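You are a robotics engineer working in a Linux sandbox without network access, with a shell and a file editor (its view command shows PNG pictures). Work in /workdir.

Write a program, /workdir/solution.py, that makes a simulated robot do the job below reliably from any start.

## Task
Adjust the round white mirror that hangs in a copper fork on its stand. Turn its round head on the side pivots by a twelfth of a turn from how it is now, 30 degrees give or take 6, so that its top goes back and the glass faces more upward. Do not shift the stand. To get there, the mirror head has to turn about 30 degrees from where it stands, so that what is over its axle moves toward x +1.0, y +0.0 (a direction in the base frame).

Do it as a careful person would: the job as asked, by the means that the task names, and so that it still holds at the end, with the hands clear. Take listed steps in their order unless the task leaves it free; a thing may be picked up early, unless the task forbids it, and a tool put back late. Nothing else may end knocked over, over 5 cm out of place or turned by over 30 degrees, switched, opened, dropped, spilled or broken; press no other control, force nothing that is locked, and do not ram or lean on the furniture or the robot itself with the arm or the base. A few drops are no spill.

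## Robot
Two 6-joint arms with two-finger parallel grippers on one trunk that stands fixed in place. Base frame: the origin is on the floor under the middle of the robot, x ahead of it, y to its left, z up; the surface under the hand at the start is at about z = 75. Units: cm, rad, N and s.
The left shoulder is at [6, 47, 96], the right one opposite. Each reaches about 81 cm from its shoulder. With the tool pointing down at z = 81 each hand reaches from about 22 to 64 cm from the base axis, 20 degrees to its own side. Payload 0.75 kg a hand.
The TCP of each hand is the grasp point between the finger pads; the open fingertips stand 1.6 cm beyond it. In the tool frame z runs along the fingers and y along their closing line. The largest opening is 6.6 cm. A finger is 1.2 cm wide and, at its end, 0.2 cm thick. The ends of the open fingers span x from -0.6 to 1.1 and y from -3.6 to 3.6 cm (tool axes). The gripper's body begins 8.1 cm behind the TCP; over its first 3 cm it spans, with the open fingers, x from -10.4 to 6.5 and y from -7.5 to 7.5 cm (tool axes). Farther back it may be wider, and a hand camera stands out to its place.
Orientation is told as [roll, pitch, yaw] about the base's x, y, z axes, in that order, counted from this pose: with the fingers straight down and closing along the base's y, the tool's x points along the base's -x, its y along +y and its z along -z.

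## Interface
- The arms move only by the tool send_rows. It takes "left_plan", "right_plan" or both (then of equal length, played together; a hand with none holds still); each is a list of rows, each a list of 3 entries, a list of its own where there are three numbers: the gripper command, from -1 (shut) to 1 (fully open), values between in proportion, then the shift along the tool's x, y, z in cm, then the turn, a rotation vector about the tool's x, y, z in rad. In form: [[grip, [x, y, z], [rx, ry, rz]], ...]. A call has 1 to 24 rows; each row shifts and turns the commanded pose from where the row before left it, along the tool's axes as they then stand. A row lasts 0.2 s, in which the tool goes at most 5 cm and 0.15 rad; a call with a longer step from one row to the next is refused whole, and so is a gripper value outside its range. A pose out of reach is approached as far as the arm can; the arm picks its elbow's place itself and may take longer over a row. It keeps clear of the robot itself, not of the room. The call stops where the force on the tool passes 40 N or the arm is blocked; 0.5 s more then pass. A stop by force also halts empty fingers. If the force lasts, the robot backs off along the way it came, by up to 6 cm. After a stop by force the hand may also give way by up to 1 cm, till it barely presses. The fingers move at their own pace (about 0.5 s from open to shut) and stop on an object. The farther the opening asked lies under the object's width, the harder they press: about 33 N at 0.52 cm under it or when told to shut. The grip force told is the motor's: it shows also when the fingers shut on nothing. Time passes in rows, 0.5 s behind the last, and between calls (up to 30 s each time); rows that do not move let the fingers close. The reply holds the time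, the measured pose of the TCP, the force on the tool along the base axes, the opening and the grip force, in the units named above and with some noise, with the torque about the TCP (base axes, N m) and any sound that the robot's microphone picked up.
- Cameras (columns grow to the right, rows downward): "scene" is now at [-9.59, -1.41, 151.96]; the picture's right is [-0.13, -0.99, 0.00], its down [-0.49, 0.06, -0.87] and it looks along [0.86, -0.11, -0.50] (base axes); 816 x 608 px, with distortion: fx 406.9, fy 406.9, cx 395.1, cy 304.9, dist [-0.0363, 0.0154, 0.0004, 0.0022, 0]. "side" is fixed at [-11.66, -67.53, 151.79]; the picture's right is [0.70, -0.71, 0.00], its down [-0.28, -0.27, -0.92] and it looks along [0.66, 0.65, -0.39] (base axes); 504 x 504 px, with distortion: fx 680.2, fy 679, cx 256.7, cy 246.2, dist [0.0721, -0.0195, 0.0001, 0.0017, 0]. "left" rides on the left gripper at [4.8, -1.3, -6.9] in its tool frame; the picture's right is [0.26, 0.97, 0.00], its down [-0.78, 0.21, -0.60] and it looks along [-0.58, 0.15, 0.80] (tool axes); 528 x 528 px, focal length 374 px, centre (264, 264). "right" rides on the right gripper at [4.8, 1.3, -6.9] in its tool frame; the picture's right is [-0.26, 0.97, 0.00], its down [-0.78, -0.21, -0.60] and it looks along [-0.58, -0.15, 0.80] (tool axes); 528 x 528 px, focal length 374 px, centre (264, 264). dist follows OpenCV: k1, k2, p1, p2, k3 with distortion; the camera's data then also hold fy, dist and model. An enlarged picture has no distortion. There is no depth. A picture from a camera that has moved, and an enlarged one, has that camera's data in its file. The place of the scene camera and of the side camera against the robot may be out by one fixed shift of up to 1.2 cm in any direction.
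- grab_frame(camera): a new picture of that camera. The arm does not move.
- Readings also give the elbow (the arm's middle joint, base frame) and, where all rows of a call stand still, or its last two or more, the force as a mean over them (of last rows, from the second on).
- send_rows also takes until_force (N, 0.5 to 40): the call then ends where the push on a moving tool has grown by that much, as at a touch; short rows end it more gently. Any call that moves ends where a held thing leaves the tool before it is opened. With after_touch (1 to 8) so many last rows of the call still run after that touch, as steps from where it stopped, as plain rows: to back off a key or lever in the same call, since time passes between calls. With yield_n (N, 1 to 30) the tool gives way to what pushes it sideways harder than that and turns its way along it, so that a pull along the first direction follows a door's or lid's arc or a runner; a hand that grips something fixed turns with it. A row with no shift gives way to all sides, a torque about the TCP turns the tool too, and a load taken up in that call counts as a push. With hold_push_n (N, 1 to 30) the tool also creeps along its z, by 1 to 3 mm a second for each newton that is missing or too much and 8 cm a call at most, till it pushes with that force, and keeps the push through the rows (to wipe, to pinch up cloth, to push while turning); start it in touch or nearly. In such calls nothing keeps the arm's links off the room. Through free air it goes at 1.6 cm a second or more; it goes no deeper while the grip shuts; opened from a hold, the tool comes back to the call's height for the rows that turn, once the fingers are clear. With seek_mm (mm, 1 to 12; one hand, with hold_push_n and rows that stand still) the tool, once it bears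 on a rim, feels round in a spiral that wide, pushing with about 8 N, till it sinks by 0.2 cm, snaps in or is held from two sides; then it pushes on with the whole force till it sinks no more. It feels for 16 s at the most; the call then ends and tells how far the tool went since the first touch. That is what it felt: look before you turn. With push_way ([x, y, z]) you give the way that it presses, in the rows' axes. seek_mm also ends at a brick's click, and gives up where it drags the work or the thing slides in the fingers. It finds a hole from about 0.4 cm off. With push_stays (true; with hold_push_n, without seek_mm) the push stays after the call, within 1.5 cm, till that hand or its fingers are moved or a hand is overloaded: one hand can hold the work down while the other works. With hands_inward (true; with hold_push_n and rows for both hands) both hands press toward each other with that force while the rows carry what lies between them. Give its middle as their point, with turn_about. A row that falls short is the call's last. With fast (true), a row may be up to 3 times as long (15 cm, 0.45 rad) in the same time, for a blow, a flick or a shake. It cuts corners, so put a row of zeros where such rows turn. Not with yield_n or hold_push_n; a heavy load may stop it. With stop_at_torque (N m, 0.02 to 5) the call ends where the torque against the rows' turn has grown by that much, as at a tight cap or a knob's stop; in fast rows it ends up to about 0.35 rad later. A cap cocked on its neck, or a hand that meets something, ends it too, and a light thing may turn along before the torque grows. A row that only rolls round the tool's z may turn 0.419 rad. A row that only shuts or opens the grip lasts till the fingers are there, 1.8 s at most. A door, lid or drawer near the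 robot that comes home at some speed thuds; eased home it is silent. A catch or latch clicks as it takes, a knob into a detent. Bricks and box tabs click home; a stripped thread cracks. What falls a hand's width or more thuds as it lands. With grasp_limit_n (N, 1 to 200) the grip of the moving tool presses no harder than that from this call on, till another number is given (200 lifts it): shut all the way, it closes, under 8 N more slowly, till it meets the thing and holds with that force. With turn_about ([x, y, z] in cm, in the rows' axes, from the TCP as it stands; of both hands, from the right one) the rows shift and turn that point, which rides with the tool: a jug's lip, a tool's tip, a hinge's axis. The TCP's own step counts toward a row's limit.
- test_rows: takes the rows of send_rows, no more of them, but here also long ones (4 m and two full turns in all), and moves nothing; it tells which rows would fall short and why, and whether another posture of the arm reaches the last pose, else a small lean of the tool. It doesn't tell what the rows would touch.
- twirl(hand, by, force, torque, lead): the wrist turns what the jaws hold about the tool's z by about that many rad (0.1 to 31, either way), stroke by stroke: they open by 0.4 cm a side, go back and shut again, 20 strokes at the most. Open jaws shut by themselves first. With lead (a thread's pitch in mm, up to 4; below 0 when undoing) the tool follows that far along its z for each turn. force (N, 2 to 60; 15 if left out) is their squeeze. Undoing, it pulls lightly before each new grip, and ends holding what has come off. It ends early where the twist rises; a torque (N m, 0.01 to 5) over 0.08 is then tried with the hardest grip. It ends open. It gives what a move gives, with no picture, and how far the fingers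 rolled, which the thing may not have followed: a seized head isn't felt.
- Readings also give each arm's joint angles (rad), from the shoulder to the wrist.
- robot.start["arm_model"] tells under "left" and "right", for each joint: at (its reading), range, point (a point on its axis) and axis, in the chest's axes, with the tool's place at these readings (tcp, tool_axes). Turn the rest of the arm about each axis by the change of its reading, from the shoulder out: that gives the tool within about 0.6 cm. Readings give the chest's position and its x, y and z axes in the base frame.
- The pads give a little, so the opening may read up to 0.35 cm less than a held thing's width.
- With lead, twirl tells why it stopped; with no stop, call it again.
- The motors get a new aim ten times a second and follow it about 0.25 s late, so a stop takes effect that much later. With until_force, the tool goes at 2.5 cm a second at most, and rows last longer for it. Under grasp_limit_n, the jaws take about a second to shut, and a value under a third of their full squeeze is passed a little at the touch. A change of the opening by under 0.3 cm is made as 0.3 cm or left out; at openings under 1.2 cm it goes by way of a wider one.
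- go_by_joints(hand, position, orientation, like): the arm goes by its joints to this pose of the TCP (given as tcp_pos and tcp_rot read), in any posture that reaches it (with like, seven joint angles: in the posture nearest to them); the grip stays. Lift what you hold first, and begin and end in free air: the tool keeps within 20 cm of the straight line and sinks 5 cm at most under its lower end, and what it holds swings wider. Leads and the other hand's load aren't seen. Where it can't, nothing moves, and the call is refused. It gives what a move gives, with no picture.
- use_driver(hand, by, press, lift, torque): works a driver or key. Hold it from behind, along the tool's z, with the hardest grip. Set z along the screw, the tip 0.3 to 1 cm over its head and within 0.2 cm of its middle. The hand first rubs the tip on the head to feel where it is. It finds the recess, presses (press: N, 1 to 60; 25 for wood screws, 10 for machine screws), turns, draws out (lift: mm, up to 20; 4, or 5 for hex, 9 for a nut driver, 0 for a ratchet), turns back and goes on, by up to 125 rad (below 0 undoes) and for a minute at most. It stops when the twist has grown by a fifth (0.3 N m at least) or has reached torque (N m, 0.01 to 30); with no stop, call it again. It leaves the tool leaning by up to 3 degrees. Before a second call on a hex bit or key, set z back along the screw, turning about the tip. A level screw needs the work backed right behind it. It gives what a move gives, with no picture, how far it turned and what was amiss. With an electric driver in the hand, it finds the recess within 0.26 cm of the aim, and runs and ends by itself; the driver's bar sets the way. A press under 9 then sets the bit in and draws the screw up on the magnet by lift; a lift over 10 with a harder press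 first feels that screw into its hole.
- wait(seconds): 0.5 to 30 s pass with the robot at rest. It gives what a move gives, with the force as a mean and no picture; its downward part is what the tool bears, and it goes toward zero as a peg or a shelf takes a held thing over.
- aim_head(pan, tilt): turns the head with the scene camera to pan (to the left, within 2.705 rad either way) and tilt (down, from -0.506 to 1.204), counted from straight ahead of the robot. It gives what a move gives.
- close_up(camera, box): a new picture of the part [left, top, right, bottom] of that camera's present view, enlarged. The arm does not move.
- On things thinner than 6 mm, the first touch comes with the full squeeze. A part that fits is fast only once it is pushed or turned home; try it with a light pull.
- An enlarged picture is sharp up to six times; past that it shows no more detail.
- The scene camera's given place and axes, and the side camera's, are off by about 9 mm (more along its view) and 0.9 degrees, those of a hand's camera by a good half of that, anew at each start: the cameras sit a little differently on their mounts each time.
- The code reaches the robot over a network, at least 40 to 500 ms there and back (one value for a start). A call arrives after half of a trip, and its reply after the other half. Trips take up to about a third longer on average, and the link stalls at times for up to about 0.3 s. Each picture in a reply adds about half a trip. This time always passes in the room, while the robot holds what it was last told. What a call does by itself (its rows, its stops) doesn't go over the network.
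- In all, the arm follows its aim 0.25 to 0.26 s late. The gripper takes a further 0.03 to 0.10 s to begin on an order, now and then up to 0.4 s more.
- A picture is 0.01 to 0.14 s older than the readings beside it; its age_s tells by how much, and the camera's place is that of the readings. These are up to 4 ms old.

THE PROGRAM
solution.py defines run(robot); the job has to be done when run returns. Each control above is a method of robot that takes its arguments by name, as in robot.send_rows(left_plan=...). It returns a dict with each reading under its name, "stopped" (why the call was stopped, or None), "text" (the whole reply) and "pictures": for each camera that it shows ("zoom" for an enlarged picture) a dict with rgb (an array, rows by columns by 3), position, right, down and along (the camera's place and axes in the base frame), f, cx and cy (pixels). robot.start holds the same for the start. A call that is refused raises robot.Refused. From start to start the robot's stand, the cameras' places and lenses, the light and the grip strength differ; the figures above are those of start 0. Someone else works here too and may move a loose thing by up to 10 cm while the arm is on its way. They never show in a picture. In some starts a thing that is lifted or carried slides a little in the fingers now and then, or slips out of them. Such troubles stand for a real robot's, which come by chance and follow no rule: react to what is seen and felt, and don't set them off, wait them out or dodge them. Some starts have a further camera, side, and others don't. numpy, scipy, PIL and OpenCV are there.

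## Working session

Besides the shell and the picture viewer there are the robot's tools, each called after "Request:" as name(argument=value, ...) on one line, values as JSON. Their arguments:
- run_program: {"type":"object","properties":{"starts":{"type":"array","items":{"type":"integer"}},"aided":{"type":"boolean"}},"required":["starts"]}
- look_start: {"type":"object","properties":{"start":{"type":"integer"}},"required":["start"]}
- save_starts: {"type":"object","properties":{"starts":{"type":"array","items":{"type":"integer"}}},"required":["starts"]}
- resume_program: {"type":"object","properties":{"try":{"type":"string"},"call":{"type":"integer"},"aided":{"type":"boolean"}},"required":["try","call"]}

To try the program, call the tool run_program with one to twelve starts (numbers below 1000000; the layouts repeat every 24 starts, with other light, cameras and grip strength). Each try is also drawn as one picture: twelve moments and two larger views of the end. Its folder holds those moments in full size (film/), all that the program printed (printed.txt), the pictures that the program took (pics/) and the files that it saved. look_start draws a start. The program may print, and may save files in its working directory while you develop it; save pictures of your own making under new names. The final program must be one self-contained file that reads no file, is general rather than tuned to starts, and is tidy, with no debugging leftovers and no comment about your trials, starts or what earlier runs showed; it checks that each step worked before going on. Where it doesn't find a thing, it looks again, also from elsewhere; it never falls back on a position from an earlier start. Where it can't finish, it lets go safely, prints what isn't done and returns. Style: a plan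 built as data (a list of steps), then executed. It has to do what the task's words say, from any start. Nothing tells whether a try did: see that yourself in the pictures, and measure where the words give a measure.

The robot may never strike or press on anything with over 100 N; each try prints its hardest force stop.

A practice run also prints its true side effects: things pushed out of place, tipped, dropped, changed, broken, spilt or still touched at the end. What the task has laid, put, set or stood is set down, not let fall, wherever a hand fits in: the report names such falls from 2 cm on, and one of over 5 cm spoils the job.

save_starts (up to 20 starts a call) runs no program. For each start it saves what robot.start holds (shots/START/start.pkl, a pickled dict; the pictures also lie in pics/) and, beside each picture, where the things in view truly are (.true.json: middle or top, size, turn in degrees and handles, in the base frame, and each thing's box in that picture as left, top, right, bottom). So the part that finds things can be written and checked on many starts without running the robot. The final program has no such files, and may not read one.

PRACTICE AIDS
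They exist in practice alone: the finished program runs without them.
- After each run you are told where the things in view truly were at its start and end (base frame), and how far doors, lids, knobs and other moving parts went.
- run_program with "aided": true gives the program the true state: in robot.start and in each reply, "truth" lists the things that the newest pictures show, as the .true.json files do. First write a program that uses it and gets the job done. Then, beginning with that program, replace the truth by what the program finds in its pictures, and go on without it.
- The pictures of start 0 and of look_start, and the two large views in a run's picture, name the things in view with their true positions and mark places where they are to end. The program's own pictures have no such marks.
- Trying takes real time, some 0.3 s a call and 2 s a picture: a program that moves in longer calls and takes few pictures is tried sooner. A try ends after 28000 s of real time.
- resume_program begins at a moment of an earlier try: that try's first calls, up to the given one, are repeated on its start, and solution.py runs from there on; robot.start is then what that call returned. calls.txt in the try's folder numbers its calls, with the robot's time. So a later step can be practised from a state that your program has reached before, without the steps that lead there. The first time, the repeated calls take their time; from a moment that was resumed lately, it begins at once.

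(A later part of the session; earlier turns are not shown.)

View /tmp/a.png

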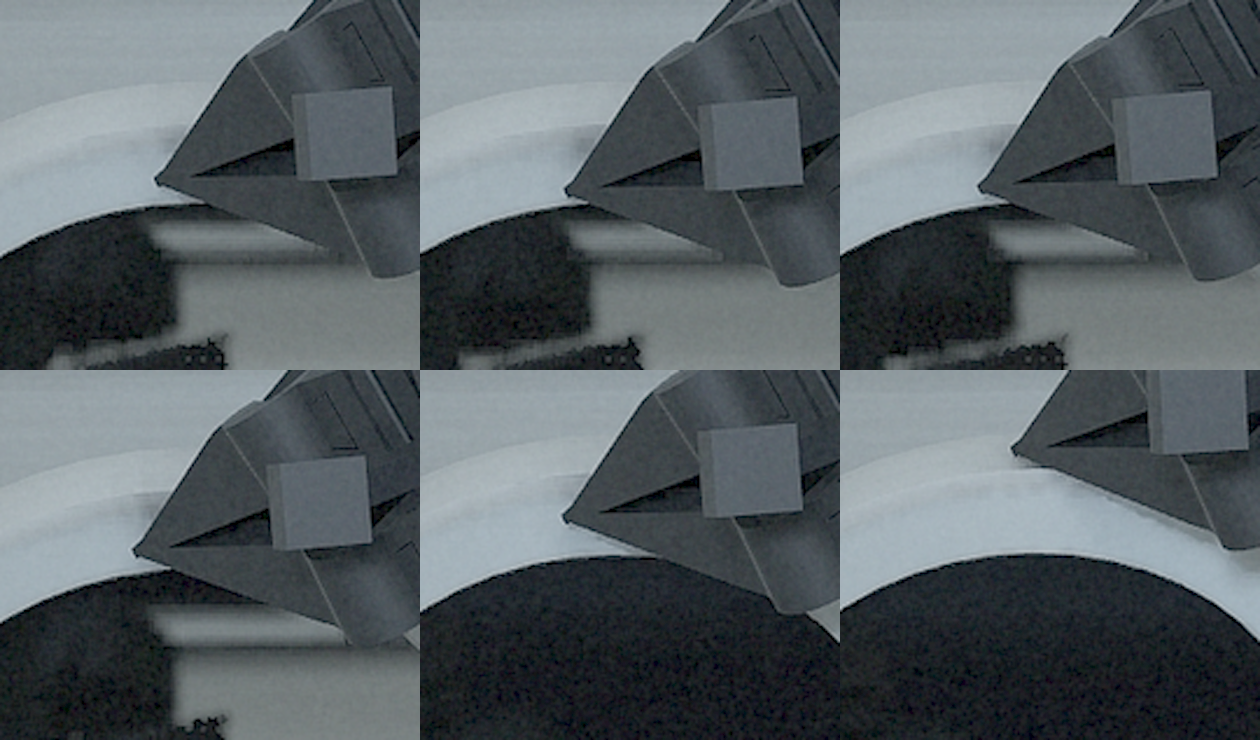

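```bash
cd /workdir && cmp solution.py solution_final_v2.py && wc -l solution.py && sed -n 1,330p solution.py
```

```text
660 solution.py
"""Tilt the head of a stand mirror back by 30 degrees without shifting its stand.

The stand is light and the pivots are stiff, so the left fingertip holds the foot down while the
right fingertip pushes the top of the rim back. An outline model of the mirror, fitted to the
pictures, places both hands and measures the head's angle. Units: cm, rad, N.
"""
from collections import namedtuple

import cv2
import numpy as np
from scipy.optimize import least_squares
from scipy.spatial.transform import Rotation

# The mirror, in its own frame: origin between the pivots, x to the back, y to the left, z up.
PIVOT_HEIGHT = 21.0
HEAD_PROFILE = [(8.14, 1.01), (8.56, 0.56), (8.43, -0.64)]   # (radius, toward the front)
FACE, GLASS_RADIUS, RING_RADIUS = 1.0, 6.5, 8.12
FORK = [(0, 9.44, 0.5), (0, 9.44, -7.3), (0, 4.83, -10.89),
        (0, -4.83, -10.89), (0, -9.44, -7.3), (0, -9.44, 0.5)]
FORK_RADIUS = 0.4
POST, POST_RADIUS = [(0, 0, -11.4), (0, 0, -19.4)], 0.75
FOOT_CENTRE = np.array([-1.2, 0, 0])
FOOT_PROFILE = [(6.25, -19.49), (6.63, -19.65), (6.8, -20.04), (6.8, -20.98)]   # (radius, z)
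BUTTON, BUTTON_RADIUS = np.array([-5.2, 0, -19.2]), 0.81
MIDDLE = np.array([0, 0, -7.0])

# How an edge shows in a picture.
STEP, VALLEY, COPPER, DARK = range(4)

X, Y, Z = np.eye(3)


class Trouble(Exception):
    """A step did not work out."""


def require(condition, otherwise):
    if not condition:
        raise Trouble(otherwise)


def turn(vector):
    return Rotation.from_rotvec(vector).as_matrix()


def rotvec(matrix):
    return Rotation.from_matrix(matrix).as_rotvec()


def unit(v):
    return v / np.linalg.norm(v, axis=-1, keepdims=True)


class Mirror(namedtuple("Mirror", "axes origin angle")):
    """Where the stand is, and how far the head is tilted back in it."""

    def point(self, local):
        return self.origin + np.asarray(local) @ self.axes.T

    def local(self, point):
        return (point - self.origin) @ self.axes

    def turned(self, rotation, centre):
        return Mirror(rotation @ self.axes, centre + rotation @ (self.origin - centre), self.angle)


# ---------------------------------------------------------------- the mirror's outline
# An edge sample is three vectors: its place, its tangent and its outward direction.

def circle(centre, axes, radius, count):
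    angles = (np.arange(count) + 0.5) * 2 * np.pi / count
    out = np.outer(np.cos(angles), axes[0]) + np.outer(np.sin(angles), axes[1])
    return np.stack([centre + radius * out, np.cross(axes[2], out), out], 1)


def tube(corners, radius, eye):
    """Both flanks of a bent tube."""
    samples = []
    for a, b in zip(np.array(corners[:-1]), np.array(corners[1:])):
        length, along = np.linalg.norm(b - a), unit(b - a)
        spine = a + np.outer(np.linspace(0.7, length - 0.7, int(length / 0.6)), along)
        across = unit(np.cross(along, spine - eye))
        for out in (across, -across):
            samples.append(np.stack([spine + radius * out, np.tile(along, (len(spine), 1)), out], 1))
    return np.concatenate(samples)


def silhouette(centre, axes, profile, eye, count):
    """The contour of a convex turned body: where a face in sight meets one out of sight."""
    rings = np.stack([circle(centre + height * axes[2], axes, radius, count) for radius, height in profile])
    slopes = np.diff(profile, axis=0)
    facing = np.vstack([[0, 1], np.c_[-slopes[:, 1], slopes[:, 0]], [0, -1]])
    normals = facing[:, 0, None, None] * rings[0, :, 2] + facing[:, 1, None, None] * axes[2]
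    in_sight = (normals * (eye - np.concatenate([rings[:1], rings])[:, :, 0])).sum(-1) > 0
    return rings[in_sight[1:] != in_sight[:-1]]


def outline(angle, eye):
    """The edge samples in sight of the eye, their kinds, and which of them belong to the head."""
    tilt = turn(angle * Y)
    front = -tilt @ X
    axes = np.array([tilt @ Z, Y, front])
    head = [silhouette(np.zeros(3), axes, HEAD_PROFILE, eye, 80)]
    if unit(eye) @ front > 0.25:
        head += [circle(FACE * front, axes, GLASS_RADIUS, 64), circle(FACE * front, axes, RING_RADIUS, 40)]
    foot = silhouette(FOOT_CENTRE, np.eye(3), FOOT_PROFILE, eye, 72)
    on_table = foot[:, 0, 2] < FOOT_PROFILE[-1][1] + 0.1
    parts = [(np.concatenate(head), STEP), (tube(FORK, FORK_RADIUS, eye), COPPER),
             (tube(POST, POST_RADIUS, eye), STEP), (foot[~on_table], STEP), (foot[on_table], VALLEY),
             (circle(BUTTON, np.eye(3), BUTTON_RADIUS, 24), DARK)]
    samples = np.concatenate([part for part, _ in parts])
    kinds = np.concatenate([np.full(len(part), kind) for part, kind in parts])
    of_head = np.arange(len(samples)) < len(parts[0][0])
    places, behind_head = samples[:, 0], np.zeros(len(samples), bool)
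    for depth in (-0.6, 0.2, FACE):
        share = (depth - places @ front) / ((eye - places) @ front + 1e-9)
        crossing = places + share[:, None] * (eye - places)
        behind_head |= (share > 0) & (share < 1) & (np.linalg.norm(crossing, axis=1) < HEAD_PROFILE[1][0] + 0.1)
    shown = of_head | ~behind_head
    return samples[shown], kinds[shown], of_head[shown]


# ---------------------------------------------------------------- fitting the outline to a picture
# Pixels and directions in a picture are complex numbers: column + 1j * row.

Drawing = namedtuple("Drawing", "places pixels normals kinds of_head")
Fit = namedtuple("Fit", "mirror score agreement")
LEAST_AGREEMENT, GOOD_AGREEMENT = 0.4, 0.52   # of the mean response of the samples in sight


def project(picture, points):
    ray = points - picture["position"]
    depth = np.maximum(ray @ picture["along"], 1e-3)
    x, y = ray @ picture["right"] / depth, ray @ picture["down"] / depth
    if picture.get("dist") is not None:
        k1, k2, p1, p2, k3 = picture["dist"]
        r2 = np.minimum(x * x + y * y, 4)
        radial = 1 + r2 * (k1 + r2 * (k2 + r2 * k3))
        x, y = (x * radial + 2 * p1 * x * y + p2 * (r2 + 2 * x * x),
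                y * radial + 2 * p2 * x * y + p1 * (r2 + 2 * y * y))
    column = picture["cx"] + picture["f"] * x - 0.5
    row = picture["cy"] + picture.get("fy", picture["f"]) * y - 0.5
    return column + 1j * row


def draw(picture, mirror):
    samples, kinds, of_head = outline(mirror.angle, mirror.local(picture["position"]))
    places = mirror.point(samples[:, 0])
    pixels = project(picture, places)
    along, out = (project(picture, places + 0.05 * samples[:, i] @ mirror.axes.T) - pixels for i in (1, 2))
    normals = 1j * along / (np.abs(along) + 1e-9)
    normals *= np.where((normals * out.conj()).real < 0, -1, 1)
    return Drawing(places, pixels, normals, kinds, of_head)


def brightness(picture):
    grey = cv2.GaussianBlur(picture["rgb"].astype(np.float32).mean(2), (0, 0), 1.2)
    return grey / np.percentile(grey, 85)


def robot_parts(dark):
    """The large dark patches that reach in from the picture's border."""
    _, labels, stats, _ = cv2.connectedComponentsWithStats(dark.astype(np.uint8))
    at_border = np.unique(np.r_[labels[0], labels[-1], labels[:, 0], labels[:, -1]])
    return np.isin(labels, [i for i in at_border if i and stats[i, cv2.CC_STAT_AREA] > 2000])


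def edge_maps(picture, blur, pixels_per_cm):
    """Strength and direction of each kind of edge; zero where the robot is in the way."""
    rgb = picture["rgb"].astype(np.float32)
    log = np.log(cv2.GaussianBlur(rgb, (0, 0), blur) + 0.1 * rgb.mean())
    grey, warmth = log.mean(2), log[..., 0] - log[..., 2]

    def gradient(image):
        return (cv2.Sobel(image, -1, 1, 0) + 1j * cv2.Sobel(image, -1, 0, 1)) * blur * 0.31

    def saturate(value, level):
        return value / (np.abs(value) + level)

    lighter, warmer = gradient(grey), gradient(warmth)
    width = 0.25 * pixels_per_cm
    soft = cv2.GaussianBlur(grey, (0, 0), width)
    bend = cv2.Sobel(soft, -1, 2, 0) - cv2.Sobel(soft, -1, 0, 2) + 2j * cv2.Sobel(soft, -1, 1, 1)
    maps = np.stack([saturate(np.sqrt(lighter ** 2 + 2 * warmer ** 2), 0.04),
                     saturate(bend * (width ** 2 + blur ** 2) / 4, 0.03),
                     saturate(0.3 * lighter * np.minimum(1, np.abs(warmer) / 0.05) - warmer, 0.1),
                     saturate(lighter, 0.25)], -1).astype(np.complex64)
    maps[..., STEP] *= np.exp(1j * np.angle(maps[..., STEP]))
    free = (~robot_parts(brightness(picture) < 0.45)).astype(np.uint8)
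    room = cv2.distanceTransform(free, cv2.DIST_L2, 3)
    maps[room < 2 * blur + 2] = 0
    maps[room < 2 * blur + 3 * width, VALLEY] = 0
    return maps


def response(maps, drawing, shift=0):
    """How well each sample, moved by shift, lies on an edge of its kind (-1 to 1)."""
    pixels, normals = drawing.pixels + shift, drawing.normals
    column, row = np.rint(pixels.real).astype(int), np.rint(pixels.imag).astype(int)
    inside = (column >= 2) & (column < maps.shape[1] - 2) & (row >= 2) & (row < maps.shape[0] - 2)
    wanted = np.where(drawing.kinds <= VALLEY, normals ** 2, normals)
    return (maps[row * inside, column * inside, drawing.kinds] * wanted.conj()).real * inside


def improve(picture, maps, pixels_per_cm, mirror, reach, guess, spread):
    """One least-squares step toward the edges within reach (cm), held back by the guess."""
    drawing = draw(picture, mirror)
    window = max(reach * pixels_per_cm, 1.3)
    offsets = np.linspace(-2.5, 2.5, max(int(7 * window), 15) | 1)[:, None] * window
    strength = np.maximum(response(maps, drawing, offsets * drawing.normals), 0)
    near = np.exp(-0.5 * (offsets / window) ** 2)
    pull = strength ** 6 * near
    errors = (offsets * pull).sum(0) / (pull.sum(0) + 1e-18)
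    weights = (strength ** 2 * near).max(0) / ((reach + 0.1) * pixels_per_cm) ** 2
    arms = drawing.places - mirror.origin
    motions = [X, Y, Z, *(np.cross(axis, arms) for axis in (X, Y, Z)),
               np.cross(mirror.axes @ Y, arms) * drawing.of_head[:, None]]
    moved = np.array([project(picture, drawing.places + 1e-3 * motion) for motion in motions])
    slopes = ((moved - drawing.pixels) * drawing.normals.conj()).real * 1e3
    to_guess = np.r_[guess.origin - mirror.origin, rotvec(guess.axes @ mirror.axes.T), guess.angle - mirror.angle]
    step = np.linalg.solve((slopes * weights) @ slopes.T + np.diag(spread ** -2.0),
                           (slopes * weights) @ errors + to_guess / spread ** 2)
    return Mirror(turn(step[3:6]) @ mirror.axes, mirror.origin + step[:3], mirror.angle + step[6])


def fit(picture, guess, shift, twist, tilt):
    """The best fit near a guess that may be off by shift (cm), twist and the head's tilt (rad)."""
    spread = np.array([shift / 2] * 3 + [twist] * 3 + [tilt])
    middle = guess.point(MIDDLE)
    ray, distance = unit(middle - picture["position"]), np.linalg.norm(middle - picture["position"])
    pixels_per_cm = picture["f"] / distance
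    coarse = edge_maps(picture, max(0.2 * pixels_per_cm, 1.5), pixels_per_cm)
    fine = edge_maps(picture, max(0.08 * pixels_per_cm, 1.0), pixels_per_cm)

    steps = np.arange(-shift, shift + 0.01, 0.3)
    grid = (steps[:, None] + 1j * steps).ravel()
    candidates = []
    for farther in (-shift / 3, 0, shift / 3):
        for roll in turn(np.outer(np.linspace(-twist, twist, 2 * int(twist / 0.065) + 3), ray)):
            for angle in guess.angle + np.linspace(-tilt, tilt, 2 * int(tilt / 0.1) + 3)[1:-1]:
                mirror = Mirror(roll @ guess.axes, middle + roll @ (guess.origin - middle) + farther * ray, angle)
                scores = response(coarse, draw(picture, mirror), grid[:, None] * pixels_per_cm).sum(1)
                best = grid[scores.argmax()] * (ray @ picture["along"])
                aside = best.real * picture["right"] + best.imag * picture["down"]
                candidates.append((scores.max(), mirror._replace(origin=mirror.origin + aside)))
    candidates.sort(key=lambda candidate: -candidate[0])

    fits = []
    for rank, (_, mirror) in enumerate(candidates[:6]):
        for reach in np.repeat([0.5, 0.35, 0.25, 0.18, 0.13, 0.1][rank % 2 * 2:], 4):
            mirror = improve(picture, coarse if reach > 0.3 else fine, pixels_per_cm, mirror, reach, guess, spread)
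        found = response(fine, draw(picture, mirror))
        fits.append(Fit(mirror, found.sum(), found.sum() / max(np.count_nonzero(found), 1)))
    return max(fits, key=lambda each: each.score)


def sweep(picture, height):
    """Search the table top in reach; the best place for an upright mirror, or None if none stands out."""
    maps = edge_maps(picture, 1.5, picture["f"] / 85)
    steps = np.arange(-6, 6, 0.5)
    grid = np.stack(np.meshgrid(steps, steps, [0]), -1).reshape(-1, 3)
    found = []
    for x in range(30, 85, 12):
        for y in range(-48, 49, 12):
            for yaw in (-0.3, 0, 0.3):
                mirror = Mirror(turn(yaw * Z), np.array([x, y, height]), 0.0)
                drawing = Drawing(*(field[::2] for field in draw(picture, mirror)))
                slopes = np.array([project(picture, drawing.places + axis) - drawing.pixels for axis in (X, Y, Z)])
                scores = response(maps, drawing, grid @ slopes) @ np.where(drawing.kinds >= COPPER, 3.0, 1.0)
                found.append((scores.max(), mirror._replace(origin=mirror.origin + grid[scores.argmax()])))
    score, mirror = max(found, key=lambda each: each[0])
    elsewhere = max(other for other, place in found if np.linalg.norm(place.origin - mirror.origin) > 14)
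    return mirror if score > 1.3 * elsewhere else None




# ---------------------------------------------------------------- the hands

POINTING_DOWN = np.diag([-1.0, 1, -1])
FINGERTIP = np.array([-0.3, 0, 1.6])   # where the shut fingers touch, in the tool frame
OPEN_CORNERS = np.array([[0.89, -3.35, 1.52], [0.89, 3.35, 1.52]])   # the corners nearest the hand's camera
JOINT_STIFFNESS = np.array([200, 210, np.inf, 210, 40, 60, 40]) * 100.0   # N cm / rad
OPEN, SHUT = 1.0, -1.0


def tool_axes(heading, dip, roll):
    """The tool's axes for fingers that point along heading, dip below level, and are rolled (degrees)."""
    pointing = Rotation.from_euler("yz", [dip - 90, heading], degrees=True).as_matrix()
    return pointing @ POINTING_DOWN @ turn(np.radians(roll) * Z)


class Hand:
    """One arm, moved by its fingertip and guided by its own camera."""

    def __init__(self, robot, side, stance):
        self.robot, self.side, self.reading = robot, side, robot.start
        self.stance = stance            # the tool's axes at work, in the mirror's frame
        self.aim = self.pose()          # the commanded pose, which the soft arm trails
        self.home = self.aim
        self.partner = None
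        self.grip = OPEN
        self.tip_offset = FINGERTIP
        self.mirror = None              # as this hand sees it; None while the hand is at home
        self.skew = np.eye(3)           # from the tool's true orientation to the one that is read
        self.unloaded = None            # the aim's lead and axes from before the fingertip bore on something
        (position, axes), picture = self.aim, robot.start["pictures"][side]
        self.camera = {**picture, "position": (picture["position"] - position) @ axes,
                       **{name: picture[name] @ axes for name in ("right", "down", "along")}}   # in the tool frame
        self.brightest = brightness(picture)   # over all views; only the fingers stay dark in it

    def pose(self):
        axes = Rotation.from_euler("xyz", self.reading[self.side + "_tcp_rot"]).as_matrix() @ POINTING_DOWN
        return np.array(self.reading[self.side + "_tcp_pos"]), axes

    def force(self):
        return np.array(self.reading[self.side + "_force"])

    def tip(self):
        position, axes = self.pose()
        return position + axes @ self.tip_offset

    def aimed_tip(self):
        return self.aim[0] + self.aim[1] @ self.tip_offset

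    def place(self):
        """The fingertip in the mirror's frame."""
        return self.mirror.local(self.tip())

    def move(self, tip, axes, row_length):
```

```bash
cd /workdir && sed -n 330,670p solution.py
```

```text
    def move(self, tip, axes, row_length):
        """Aim the fingertip straight at a point while the tool turns evenly."""
        start, start_axes = self.aimed_tip(), self.aim[1]
        twist = rotvec(axes @ start_axes.T)
        count = int(max(np.linalg.norm(tip - start) / row_length, np.linalg.norm(twist) / 0.12)) + 1
        for shares in np.array_split(np.arange(1, count + 1) / count, -(-count // 24)):
            (position, old), rows = self.aim, []
            for share in shares:
                new = turn(share * twist) @ start_axes
                target = start + share * (tip - start) - new @ self.tip_offset
                rows.append([self.grip, ((target - position) @ old).tolist(), rotvec(old.T @ new).tolist()])
                position, old = target, new
            self.reading = self.robot.send_rows(**{self.side + "_plan": rows})
            self.aim = position, old
            self.partner.stand_by(self.reading)
            if self.reading["stopped"] or "out of reach" in self.reading["text"]:
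                self.aim = self.pose()
                raise Trouble(self.reading["stopped"] or f"the {self.side} arm does not reach there")

    def stand_by(self, reading):
        """Follow the other hand's move. A stop there relaxes this arm too; so does, untold, its own overload."""
        pressed, self.reading = self.force()[2], reading
        if reading["stopped"] or self.force()[2] < pressed - 18:
            self.aim = self.pose()

    def shift(self, by, row_length):
        """Shift the aim along the mirror's axes."""
        self.move(self.aimed_tip() + self.mirror.axes @ by, self.aim[1], row_length)

    def approach(self, place, row_length):
        """Go to a place in the mirror's frame, in the working stance."""
        self.move(self.mirror.point(place), self.skew @ self.mirror.axes @ self.stance, row_length)

    def settle(self, place, tolerance):
        """Bring the fingertip to a place near by, making up for the way it trails."""
        for _ in range(4):
            self.shift(place - self.place(), 0.6)
            if np.linalg.norm(place - self.place()) < tolerance:
                return
        raise Trouble(f"the {self.side} fingertip does not get to its place")

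    def give(self, force):
        """How far the aim has to lead the fingertip (shift, turn) for the soft joints to exert a force."""
        model = self.robot.start["arm_model"][self.side]
        angles = np.array(self.reading[self.side + "_joint angles"]) - model["at"]
        axes, origin, joints = np.eye(3), np.zeros(3), []
        for axis, point, angle in zip(np.array(model["axis"]), np.array(model["point"]), angles):
            joints.append((axes @ axis, origin + axes @ point))
            origin = origin + axes @ (point - turn(angle * axis) @ point)
            axes = axes @ turn(angle * axis)
        tip = origin + axes @ (model["tcp"] + self.tip_offset @ np.array(model["tool_axes"]))
        jacobian = np.array([np.r_[np.cross(axis, tip - point), axis] for axis, point in joints])
        lead = (jacobian[:, :3] @ force / JOINT_STIFFNESS) @ jacobian
        return lead[:3], lead[3:]

    def begin_bearing(self):
        """Note how the aim leads the fingertip while it is still unloaded."""
        self.unloaded = self.aimed_tip() - self.tip(), self.aim[1]

    def bear(self, point, force, row_length):
        """Make the fingertip exert a force at a point."""
        (trail, axes), (shift, twist) = self.unloaded, self.give(force)
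        self.move(point + trail + shift, turn(twist) @ axes, row_length)

    def end_bearing(self):
        if self.unloaded:
            self.bear(self.tip(), np.zeros(3), 0.5)
            self.unloaded = None

    def go_home(self):
        position, axes = self.home
        self.move(position + axes @ self.tip_offset, axes, 3)
        self.aim, self.mirror = self.pose(), None   # the next attempt starts from the measured pose

    def picture(self):
        return self.robot.grab_frame(camera=self.side)["pictures"][self.side]

    def find_fingertips(self, picture):
        """Measure where the open fingers are against the camera, which never sits quite the same."""
        self.brightest = np.maximum(self.brightest, brightness(picture))
        seen = []
        for inward in (1, -1):
            half = inward * (np.arange(self.brightest.shape[1]) - picture["cx"]) < 0
            dark = (self.brightest < 0.5) & half
            count, labels, stats, _ = cv2.connectedComponentsWithStats(dark.astype(np.uint8))
            require(count > 1, f"the {self.side} fingers do not show in their camera")
            rows, columns = np.nonzero(labels == 1 + stats[1:, cv2.CC_STAT_AREA].argmax())
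            corner = np.argmax(0.7 * inward * columns - rows)
            seen.append(columns[corner] + 1j * rows[corner])
        solved = least_squares(lambda offset: (project(self.camera, OPEN_CORNERS + offset) - seen).view(float),
                               np.zeros(3))
        require(np.abs(solved.fun).max() < 5 and np.linalg.norm(solved.x) < 2.5,
                f"the {self.side} fingertips are not where they should show")
        self.tip_offset = FINGERTIP + solved.x

    def look(self, picture, shift, twist, tilt, least_agreement=LEAST_AGREEMENT):
        """Correct the mirror's place; as far as the whole stand seems turned, the tool's orientation is misread."""
        found = fit(picture, self.mirror.turned(self.skew, self.tip()), shift, twist, tilt)
        require(found.agreement > least_agreement and found.score > 15,
                f"the {self.side} camera does not see the mirror")
        self.skew = found.mirror.axes @ self.mirror.axes.T
        self.mirror = found.mirror.turned(self.skew.T, self.tip())

    def survey(self, mirror, views):
        """Find the fingers and the mirror from the first of the views that shows them well enough."""
        self.mirror, self.grip = mirror, OPEN
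        for subject, distance, least_agreement in views:
            tip_from_subject = self.tip_offset - self.camera["position"] - distance * self.camera["along"]
            self.approach(subject + self.stance @ tip_from_subject, 3)
            picture = self.picture()
            try:
                self.find_fingertips(picture)
                return self.look(picture, 9, 0.16, 0.03, least_agreement)
            except Trouble as trouble:
                last_trouble = trouble
        raise last_trouble


# ---------------------------------------------------------------- the job

TABLE_HEIGHT = 75.0
SEARCH_VIEWS = [(0, 0.75), (0.45, 0.6), (-0.45, 0.6)]   # pan and tilt of the robot's head
WANTED_TURN, TURN_TOLERANCE = np.radians(30), np.radians(6)
ATTEMPTS = 4

# Stances and spots are in the mirror's frame. The holder presses beside the button, near the foot's
# front edge; the pusher bears on the white ring over the glass.
HOLD_STANCE, HOLD_SPOT = tool_axes(-20, 46, 135), np.array([-6.0, 2.5, FOOT_PROFILE[0][1]])
PUSH_STANCE, PUSH_SPOT = tool_axes(50, 40, 90), np.array([-FACE, 0, 7.6])
# A view is the place looked at, the camera's distance from it and the agreement asked of the outline.
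HOLD_VIEWS = [([-7, 0, -15], 38, GOOD_AGREEMENT), ([-10, 2, -13], 42, LEAST_AGREEMENT)]
PUSH_VIEWS = [([0, 0, -4], 34, GOOD_AGREEMENT), ([-1, -4, -2], 38, LEAST_AGREEMENT)]
HOLD_FORCE, MOST_PUSH = 32.0, 26.0      # both leave room for the joints' friction under the 40 N stop
FIRM_HOLD_FORCE = 34.5                  # for a stand that has given way
PUSH_STEP = 0.6
STAND_PLAY = 1.0


class Job:
    def __init__(self, robot):
        self.robot = robot
        self.holder, self.pusher = Hand(robot, "left", HOLD_STANCE), Hand(robot, "right", PUSH_STANCE)
        self.holder.partner, self.pusher.partner = self.pusher, self.holder
        self.view = None          # the scene camera's picture since the robot's head last turned
        self.mirror = None        # as the scene camera sees it
        self.untouched = None     # the mirror just before it was first held
        self.turned = None        # the head's turn, measured with the hands clear
        self.hold_force = HOLD_FORCE

    def aim_head(self, pan, tilt):
        self.robot.aim_head(pan=float(pan), tilt=float(tilt))
        self.view = self.robot.grab_frame(camera="scene")["pictures"]["scene"]

    def close_up(self, guess, shift, twist, tilt):
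        """Measure the mirror in an enlarged picture of the scene camera; tells whether it was there."""
        height, width = self.view["rgb"].shape[:2]
        middle = guess.point(MIDDLE)
        centre = project(self.view, middle)
        half = 17 * self.view["f"] / np.linalg.norm(middle - self.view["position"]) * (width / height + 1j)
        box = np.clip(np.array([centre - half, centre + half]).view(float), 0, [width, height] * 2)
        picture = self.robot.close_up(camera="scene", box=[int(edge) for edge in box])["pictures"]["zoom"]
        found = fit(picture, guess, shift, twist, tilt)
        seen = found.agreement > LEAST_AGREEMENT and found.score > 80
        if seen:
            self.mirror = found.mirror
        return seen

    def watch(self):
        """Follow the mirror while the hands are at it, looking more widely if it is lost."""
        require(self.close_up(self.mirror, 1, 0.02, 0.08) or self.close_up(self.mirror, 2, 0.04, 0.3),
                "the scene camera has lost the mirror")

    def shift_since(self, before):
        """How far the pivots have moved over the table."""
        return np.linalg.norm(before.local(self.mirror.origin)[:2])

    def candidates(self):
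        """Where the mirror was last seen, then the best place in each of several views."""
        yield self.mirror
        for pan, tilt in SEARCH_VIEWS:
            self.aim_head(pan, tilt)
            yield sweep(self.view, TABLE_HEIGHT + PIVOT_HEIGHT)

    def find_mirror(self):
        for guess in filter(None, self.candidates()):
            ray = unit(guess.point(MIDDLE) - self.view["position"])
            if ray @ self.view["along"] < 0.97:
                self.aim_head(np.arctan2(ray[1], ray[0]), -np.arcsin(ray[2]))
            if self.close_up(guess, 4, 0.08, 0.4):
                return
        raise Trouble("it is in none of the views")

    def reach_foot(self):
        hand, forward = self.holder, HOLD_STANCE[:, 2]
        hand.survey(self.mirror, HOLD_VIEWS)
        hand.approach(HOLD_SPOT - 5.5 * forward + 3.8 * Z, 2.5)
        hand.look(hand.picture(), 3, 0.02, 0.01)
        self.watch()
        hand.grip = SHUT
        hand.approach(HOLD_SPOT - forward + 2 * Z, 1)
        before = self.mirror
        self.watch()
        require(self.shift_since(before) < 0.4, "the mirror has moved")
        self.untouched = self.untouched or self.mirror
        hand.settle(HOLD_SPOT + 0.7 * Z, 0.6)

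    def hold_foot(self):
        """Touch down, then build up the force in ever smaller steps."""
        hand = self.holder
        hand.shift(HOLD_SPOT + [-0.1, 0.1, -0.4] - hand.place(), 0.3)
        hand.begin_bearing()
        point, press = hand.tip(), 0.0
        while hand.force()[2] < self.hold_force - 1:
            press += np.clip(0.45 * (self.hold_force - hand.force()[2]), 0.7, 7)
            require(press < self.hold_force + 5, "the fingertip meets no resistance")
            hand.bear(point, -press * Z, 0.3)
            require(np.linalg.norm(hand.place() - HOLD_SPOT) < 1, "the fingertip does not rest on the foot")
        self.watch()

    def reach_rim(self):
        hand = self.pusher

        def before_rim(gap):
            return turn(hand.mirror.angle * Y) @ (PUSH_SPOT - gap * X)

        hand.survey(self.mirror, PUSH_VIEWS)
        hand.approach(before_rim(5) + 2 * Z, 2)
        hand.look(hand.picture(), 3, 0.02, 0.02)
        hand.grip = SHUT
        hand.settle(before_rim(2), 1.2)
        hand.settle(before_rim(0.7), 0.6)

    def push_head(self):
        """Lead the fingertip along the rim's arc in short steps, measuring the head after each."""
        hand, held = self.pusher, self.mirror
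        radius, lift = np.linalg.norm(PUSH_SPOT), 0.0
        hand.begin_bearing()
        for _ in range(30):
            to_go = self.untouched.angle + WANTED_TURN - self.mirror.angle
            if to_go < np.radians(2):
                return
            require(self.holder.force()[2] > self.hold_force / 2, "the left hand has let go of the foot")
            x, _, z = hand.place()
            angle = np.arctan2(x, z) - np.arctan2(PUSH_SPOT[0], PUSH_SPOT[2])   # how far round the fingertip is
            require(angle < self.mirror.angle + 0.2, "the fingertip has slid off the rim")
            onward = hand.mirror.axes @ turn(angle * Y) @ X
            lead = (hand.aimed_tip() - hand.unloaded[0] - hand.tip()) @ onward + min(PUSH_STEP, radius * to_go)
            push = lead / (hand.give(onward)[0] @ onward)
            require(push < MOST_PUSH, "the head does not yield")
            lift = np.clip(lift + 0.6 * (radius - np.hypot(x, z)), -0.5, 2)   # keeps it from sliding down the face
            hand.bear(hand.mirror.point(turn(angle * Y) @ (PUSH_SPOT + lift * Z)), push * onward, 0.2)
            self.watch()
            if self.shift_since(held) > 0.8 * STAND_PLAY:
                self.hold_force = FIRM_HOLD_FORCE
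                raise Trouble("the stand gives way")
        raise Trouble("the head does not get to its angle")

    def leave_rim(self):
        hand = self.pusher
        if hand.mirror:
            hand.end_bearing()
            hand.shift(np.array([-3, -1, 4]), 1)
            hand.shift(np.array([-5, -8, 4]), 2)
            hand.go_home()

    def leave_foot(self):
        hand, forward = self.holder, HOLD_STANCE[:, 2]
        if hand.mirror:
            hand.end_bearing()
            resting = hand.place()
            for _ in range(5):   # straight up until it is clear, so as not to drag the stand
                height = (hand.place() - resting)[2]
                if height > 0.8:
                    break
                hand.shift((1.5 - height) * Z, 0.5)
            hand.shift(-4 * forward + 1.5 * Z, 1)
            hand.shift(-12 * forward + 3 * Z, 3)
            hand.go_home()

    def measure_turn(self):
        self.turned = None
        if self.untouched:
            self.find_mirror()
            self.turned = self.mirror.angle - self.untouched.angle

    def worth_another_attempt(self):
        if self.turned is None or self.holder.mirror or self.pusher.mirror:
            return True
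        return self.turned < WANTED_TURN - TURN_TOLERANCE / 2 and self.shift_since(self.untouched) < STAND_PLAY

    def report(self):
        if self.turned is None:
            return "Not done: no turn of the mirror's head could be measured."
        shift = self.shift_since(self.untouched)
        done = abs(self.turned - WANTED_TURN) < TURN_TOLERANCE and shift < STAND_PLAY
        return (f"{'Done' if done else 'Not done'}: the head has turned back by {np.degrees(self.turned):.1f} "
                f"degrees, and the stand is {shift:.1f} cm from where it was.")


Step = namedtuple("Step", "name action even_after_trouble")

PLAN = [
    Step("find the mirror", Job.find_mirror, False),
    Step("bring the left fingertip over the foot", Job.reach_foot, False),
    Step("hold the foot down", Job.hold_foot, False),
    Step("bring the right fingertip before the rim", Job.reach_rim, False),
    Step("push the head back", Job.push_head, False),
    Step("take the right hand away", Job.leave_rim, True),
    Step("take the left hand away", Job.leave_foot, True),
    Step("measure the turn", Job.measure_turn, True),
]


def execute(plan, job):
    all_well = True
    for step in plan:
        if all_well or step.even_after_trouble:
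            try:
                step.action(job)
            except (Trouble, job.robot.Refused) as trouble:
                print(f"Could not {step.name}: {trouble}.")
                all_well = False


def run(robot):
    job = Job(robot)
    for _ in range(ATTEMPTS):
        execute(PLAN, job)
        if not job.worth_another_attempt():
            break
    print(job.report())
```

```bash
cd /workdir && cat mk.sh && cat t12.py && ls runs | tail -8 && grep -n "LOG\|log(" motion.py | head -30
```

```text
#!/bin/bash
cd /workdir
if [ "$1" = final ]; then cat vision.py <(echo; echo) motion.py > solution.py; else cat vision.py <(echo; echo) motion.py dev.py > solution.py; fi
python3 -c "import solution"
import glob,re,sys,numpy as np
def arr(s): return np.array([float(x) for x in s.split()])
rows=[]
for f in sorted(glob.glob('runs/0*_start*/log.txt')):
    n=int(f[5:8])
    if n<int(sys.argv[1]) or n>int(sys.argv[2]): continue
    L=open(f).read().split('\n')
    free=[];hold=[];fl=[];push=[];tilt=[];px=[];fr=[]
    for l in L:
        if l.startswith('l shift leave') : break
        m=re.search(r' F \[([^\]]*)\]',l)
        if l.startswith('l approa reach') or l.startswith('l shift settle'): free.append(arr(m[1]))
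        if l.startswith('l bear') and not fl: hold.append(arr(m[1]))
        if l.startswith('r ') and 'Fl' in l:
            fl.append(arr(re.search(r'Fl \[([^\]]*)\]',l)[1])); fr.append(arr(m[1]))
            t=re.search(r'TRUE \S+ \[([^,]*),',l)
            if t: px.append(float(t[1]))
        if l.startswith('  force'): push.append(float(l.split()[1]))
    if not hold or not fl or not push or not free: continue
    free=np.array(free);hold=np.array(hold);fl=np.array(fl);fr=np.array(fr)
    hi=np.vstack([hold[hold[:,2]>20],fl])
    print(f[5:-8].ljust(16),'free %.0f'%np.hypot(*free[:,:2].T).max(),'held lat %.0f'%np.hypot(*hi[:,:2].T).max(),'Fz',hold[-3:,2],'then %.1f..%.0f'%(np.median(fl[:,2]),fl[:,2].max()),'|F| %.1f'%np.linalg.norm(hi,axis=1).max(),'push %.1f'%max(push),'|Fr| %.0f'%np.linalg.norm(fr,axis=1).max(),'dx %.1f'%(np.ptp(px) if px else -1))
033_start590433
033_start66051
033_start724810
033_start903119
033_start91204
034_start143021
034_start590433
034_start724810
```

```bash
cd /workdir && d=$(ls -d runs/034_* | head -1); ls $d | head; for f in $(find runs/034_* -name printed.txt | head -3); do echo $f; grep -i "push" $f | cut -c1-220 | head -20; done
```

```text
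calls.txt
film
film.png
log.txt
pics
printed.txt
solution.py
runs/034_start143021/printed.txt
runs/034_start590433/printed.txt
runs/034_start724810/printed.txt
```

```bash
cd /workdir && cat dev.py; grep -n "force\|^r bear" runs/034_start724810/log.txt | cut -c1-260 | tail -40
```

```text
# ======== development wrapper
import pickle, sys
np.set_printoptions(precision=2, suppress=True, linewidth=220)
_OUT=[]; _T={}; _D=[]
def _log(*a): _OUT.append(' '.join(str(x) for x in a))
def _tru():
    o=''
    if 'mirror head' in _T: o+=f"TRUE {_T['mirror head']['now']} {_T['mirror head']['centre']}"
    if 'lighted mirror' in _T: o+=f" yaw {_T['lighted mirror']['yaw']+90} tilt {_T['lighted mirror']['tilt']}"
    return o
class _Robot:
    def __init__(s,r): s.r=r; s.start=r.start; s.Refused=r.Refused
    def __getattr__(s,n):
        f=getattr(s.r,n)
        def g(**k):
            r=f(**k); _T.update({t['name']:t for t in r.get('truth',[])}); _T['last']=r
            for name in r:
                if 'reach' in name or 'short' in name: _log('  SHORT',name,r[name])
            return r
        return g
_move=Hand.move
def _m(s,*a,**k):
    try: _move(s,*a,**k)
    finally:
        o='left' if s.side=='right' else 'right'
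        _log(s.side[0],sys._getframe(1).f_code.co_name[:6],sys._getframe(2).f_code.co_name[:7],s.reading['time'],'tip',s.place() if s.mirror else s.tip(),'lead',s.aimed_tip()-s.tip(),np.degrees(rotvec(s.aim[1]@s.pose()[1].T)).round(0),'F',s.force().round(0),*(['Fl',np.round(s.reading[o+'_force'])] if o=='left' else []),_tru(),s.reading['stopped'] or '')
Hand.move=_m
_bear=Hand.bear
def _b(s,p,f,r):
    _bear(s,p,f,r)
    if s.side=='right': _log(f'  force {np.linalg.norm(f):.1f} r {np.hypot(*s.place()[::2]):.2f}')
Hand.bear=_b
_fit=fit
def fit(*a):
    _D[:]=[_fit(*a)]; return _D[0]
_look=Hand.look
def _l(s,*a,**k):
    try: _look(s,*a,**k)
    finally: f=_D[0]; _log('  LOOK',s.side,f'{f.score:.0f} {f.agreement:.2f} ang {np.degrees(f.mirror.angle):.1f} tip',s.place(),'skew',np.degrees(rotvec(s.skew)).round(1),'off',s.tip_offset-FINGERTIP)
Hand.look=_l
_cu=Job.close_up
def _c(s,*a,**k):
    r=_cu(s,*a,**k); f=_D[0]; _log(f'  ZOOM {f.score:.0f} {f.agreement:.2f} ang {np.degrees(f.mirror.angle):.1f}',f.mirror.origin,'rot',np.degrees(rotvec(f.mirror.axes)).round(1),'|',_tru()); return r
Job.close_up=_c
_run=run
def run(robot):
    import traceback
    try: _run(_Robot(robot))
    except Exception: _log(traceback.format_exc()); print(traceback.format_exc()[-300:])
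    open('log.txt','w').write('\n'.join(_OUT)+'\n')
22:r bear _b 43.3 tip [-1.03 -0.08  7.88] lead [ 0.23 -0.06  0.15] [ 0.  0. -0.] F [0. 1. 5.] Fl [-4.  7. 31.] TRUE 0.0 [46.3, -5.1, 96.0] yaw 0.0 tilt 0 
23:  force 4.3 r 7.95
25:r bear _b 45.8 tip [-0.96  0.08  7.37] lead [ 0.8  -0.25  0.5 ] [ 1. -0. -1.] F [-17. -12.  -6.] Fl [-4.  4. 30.] TRUE 0.0 [46.3, -5.1, 96.0] yaw 0.0 tilt 0 
26:  force 4.6 r 7.43
28:r bear _b 48.4 tip [-0.93  0.2   7.41] lead [ 1.35 -0.65  0.79] [ 1. -1. -1.] F [-16.  -8.  -2.] Fl [-3.  4. 29.] TRUE 0.1 [46.3, -5.1, 96.0] yaw 0.0 tilt 0 
29:  force 8.8 r 7.47
31:r bear _b 50.9 tip [-0.77  0.32  7.57] lead [ 1.76 -1.05  0.9 ] [ 1. -1. -2.] F [-23. -12.  -6.] Fl [-3.  3. 29.] TRUE 0.6 [46.4, -5.0, 96.0] yaw 0.0 tilt 0 
32:  force 12.8 r 7.61
34:r bear _b 53.4 tip [-0.2   0.04  7.92] lead [ 1.79 -1.01  0.62] [ 1. -1. -2.] F [-20.  -8.  -1.] Fl [-1.  3. 29.] TRUE 4.6 [46.4, -5.0, 96.0] yaw 0.0 tilt 0 
35:  force 16.0 r 7.92
37:r bear _b 55.9 tip [0.45 0.07 7.87] lead [ 1.72 -1.16  0.17] [ 0. -1. -2.] F [-23. -10.  -3.] Fl [-2.  3. 28.] TRUE 9.3 [46.4, -5.0, 96.0] yaw 0.0 tilt 0 
38:  force 16.8 r 7.89
40:r bear _b 58.4 tip [0.95 0.06 7.43] lead [ 1.75 -1.21  0.04] [ 0. -1. -2.] F [-24. -10.  -3.] Fl [-1.  2. 29.] TRUE 13.4 [46.4, -5.0, 96.0] yaw 0.0 tilt 0 
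41:  force 16.9 r 7.49
43:r bear _b 60.9 tip [ 1.58 -0.08  7.32] lead [ 1.64 -1.16 -0.16] [-0. -0. -2.] F [-24. -10.  -2.] Fl [ 0.  2. 28.] TRUE 17.8 [46.4, -5.0, 96.0] yaw 0.0 tilt 0 
44:  force 17.3 r 7.49
46:r bear _b 63.2 tip [2.05 0.05 7.11] lead [ 1.64 -1.25 -0.37] [-0. -0. -2.] F [-22. -11.  -1.] Fl [-1.  0. 28.] TRUE 21.8 [46.4, -5.0, 96.0] yaw 0.0 tilt 0 
47:  force 16.5 r 7.40
49:r bear _b 65.6 tip [ 2.58 -0.12  7.01] lead [ 1.58 -1.12 -0.58] [-0. -0. -2.] F [-24.  -9.   0.] Fl [-0. -0. 28.] TRUE 25.7 [46.4, -5.0, 96.0] yaw 0.0 tilt 0 
50:  force 16.5 r 7.47
52:r bear _b 68.0 tip [ 3.08 -0.1   6.82] lead [ 1.43 -1.04 -0.68] [-1.  0. -2.] F [-21.  -9.   3.] Fl [ 1.  1. 28.] TRUE 29.5 [46.4, -5.0, 96.0] yaw 0.0 tilt 0 
53:  force 15.2 r 7.48
55:r bear _b 70.4 tip [ 3.26 -0.02  6.83] lead [0.05 0.05 0.38] [ 1. -0. -0.] F [-3. -0.  2.] Fl [-1.  1. 29.] TRUE 30.8 [46.4, -5.0, 96.0] yaw 1.0 tilt 0 
56:  force 0.0 r 7.56
```

```bash
cd /workdir && python3 - <<'E'
import re,ast
v=open('vision.py').read().rstrip('\n')+'\n'; m=open('motion.py').read().lstrip('\n')
open('vision.py','w').write(v); open('motion.py','w').write(m)
E
./mk.sh final && diff solution.py solution_final_v2.py; python3 -c "
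import ast
a=ast.dump(ast.parse(open('/workdir/solution.py').read())); b=ast.dump(ast.parse(open('/workdir/solution_final_v2.py').read())); print('same code:',a==b)"; grep -n "open(\|truth\|pickle" solution.py; wc -l solution.py
```

```text
275a276,277
> 
> 
same code: True
658 solution.py
```

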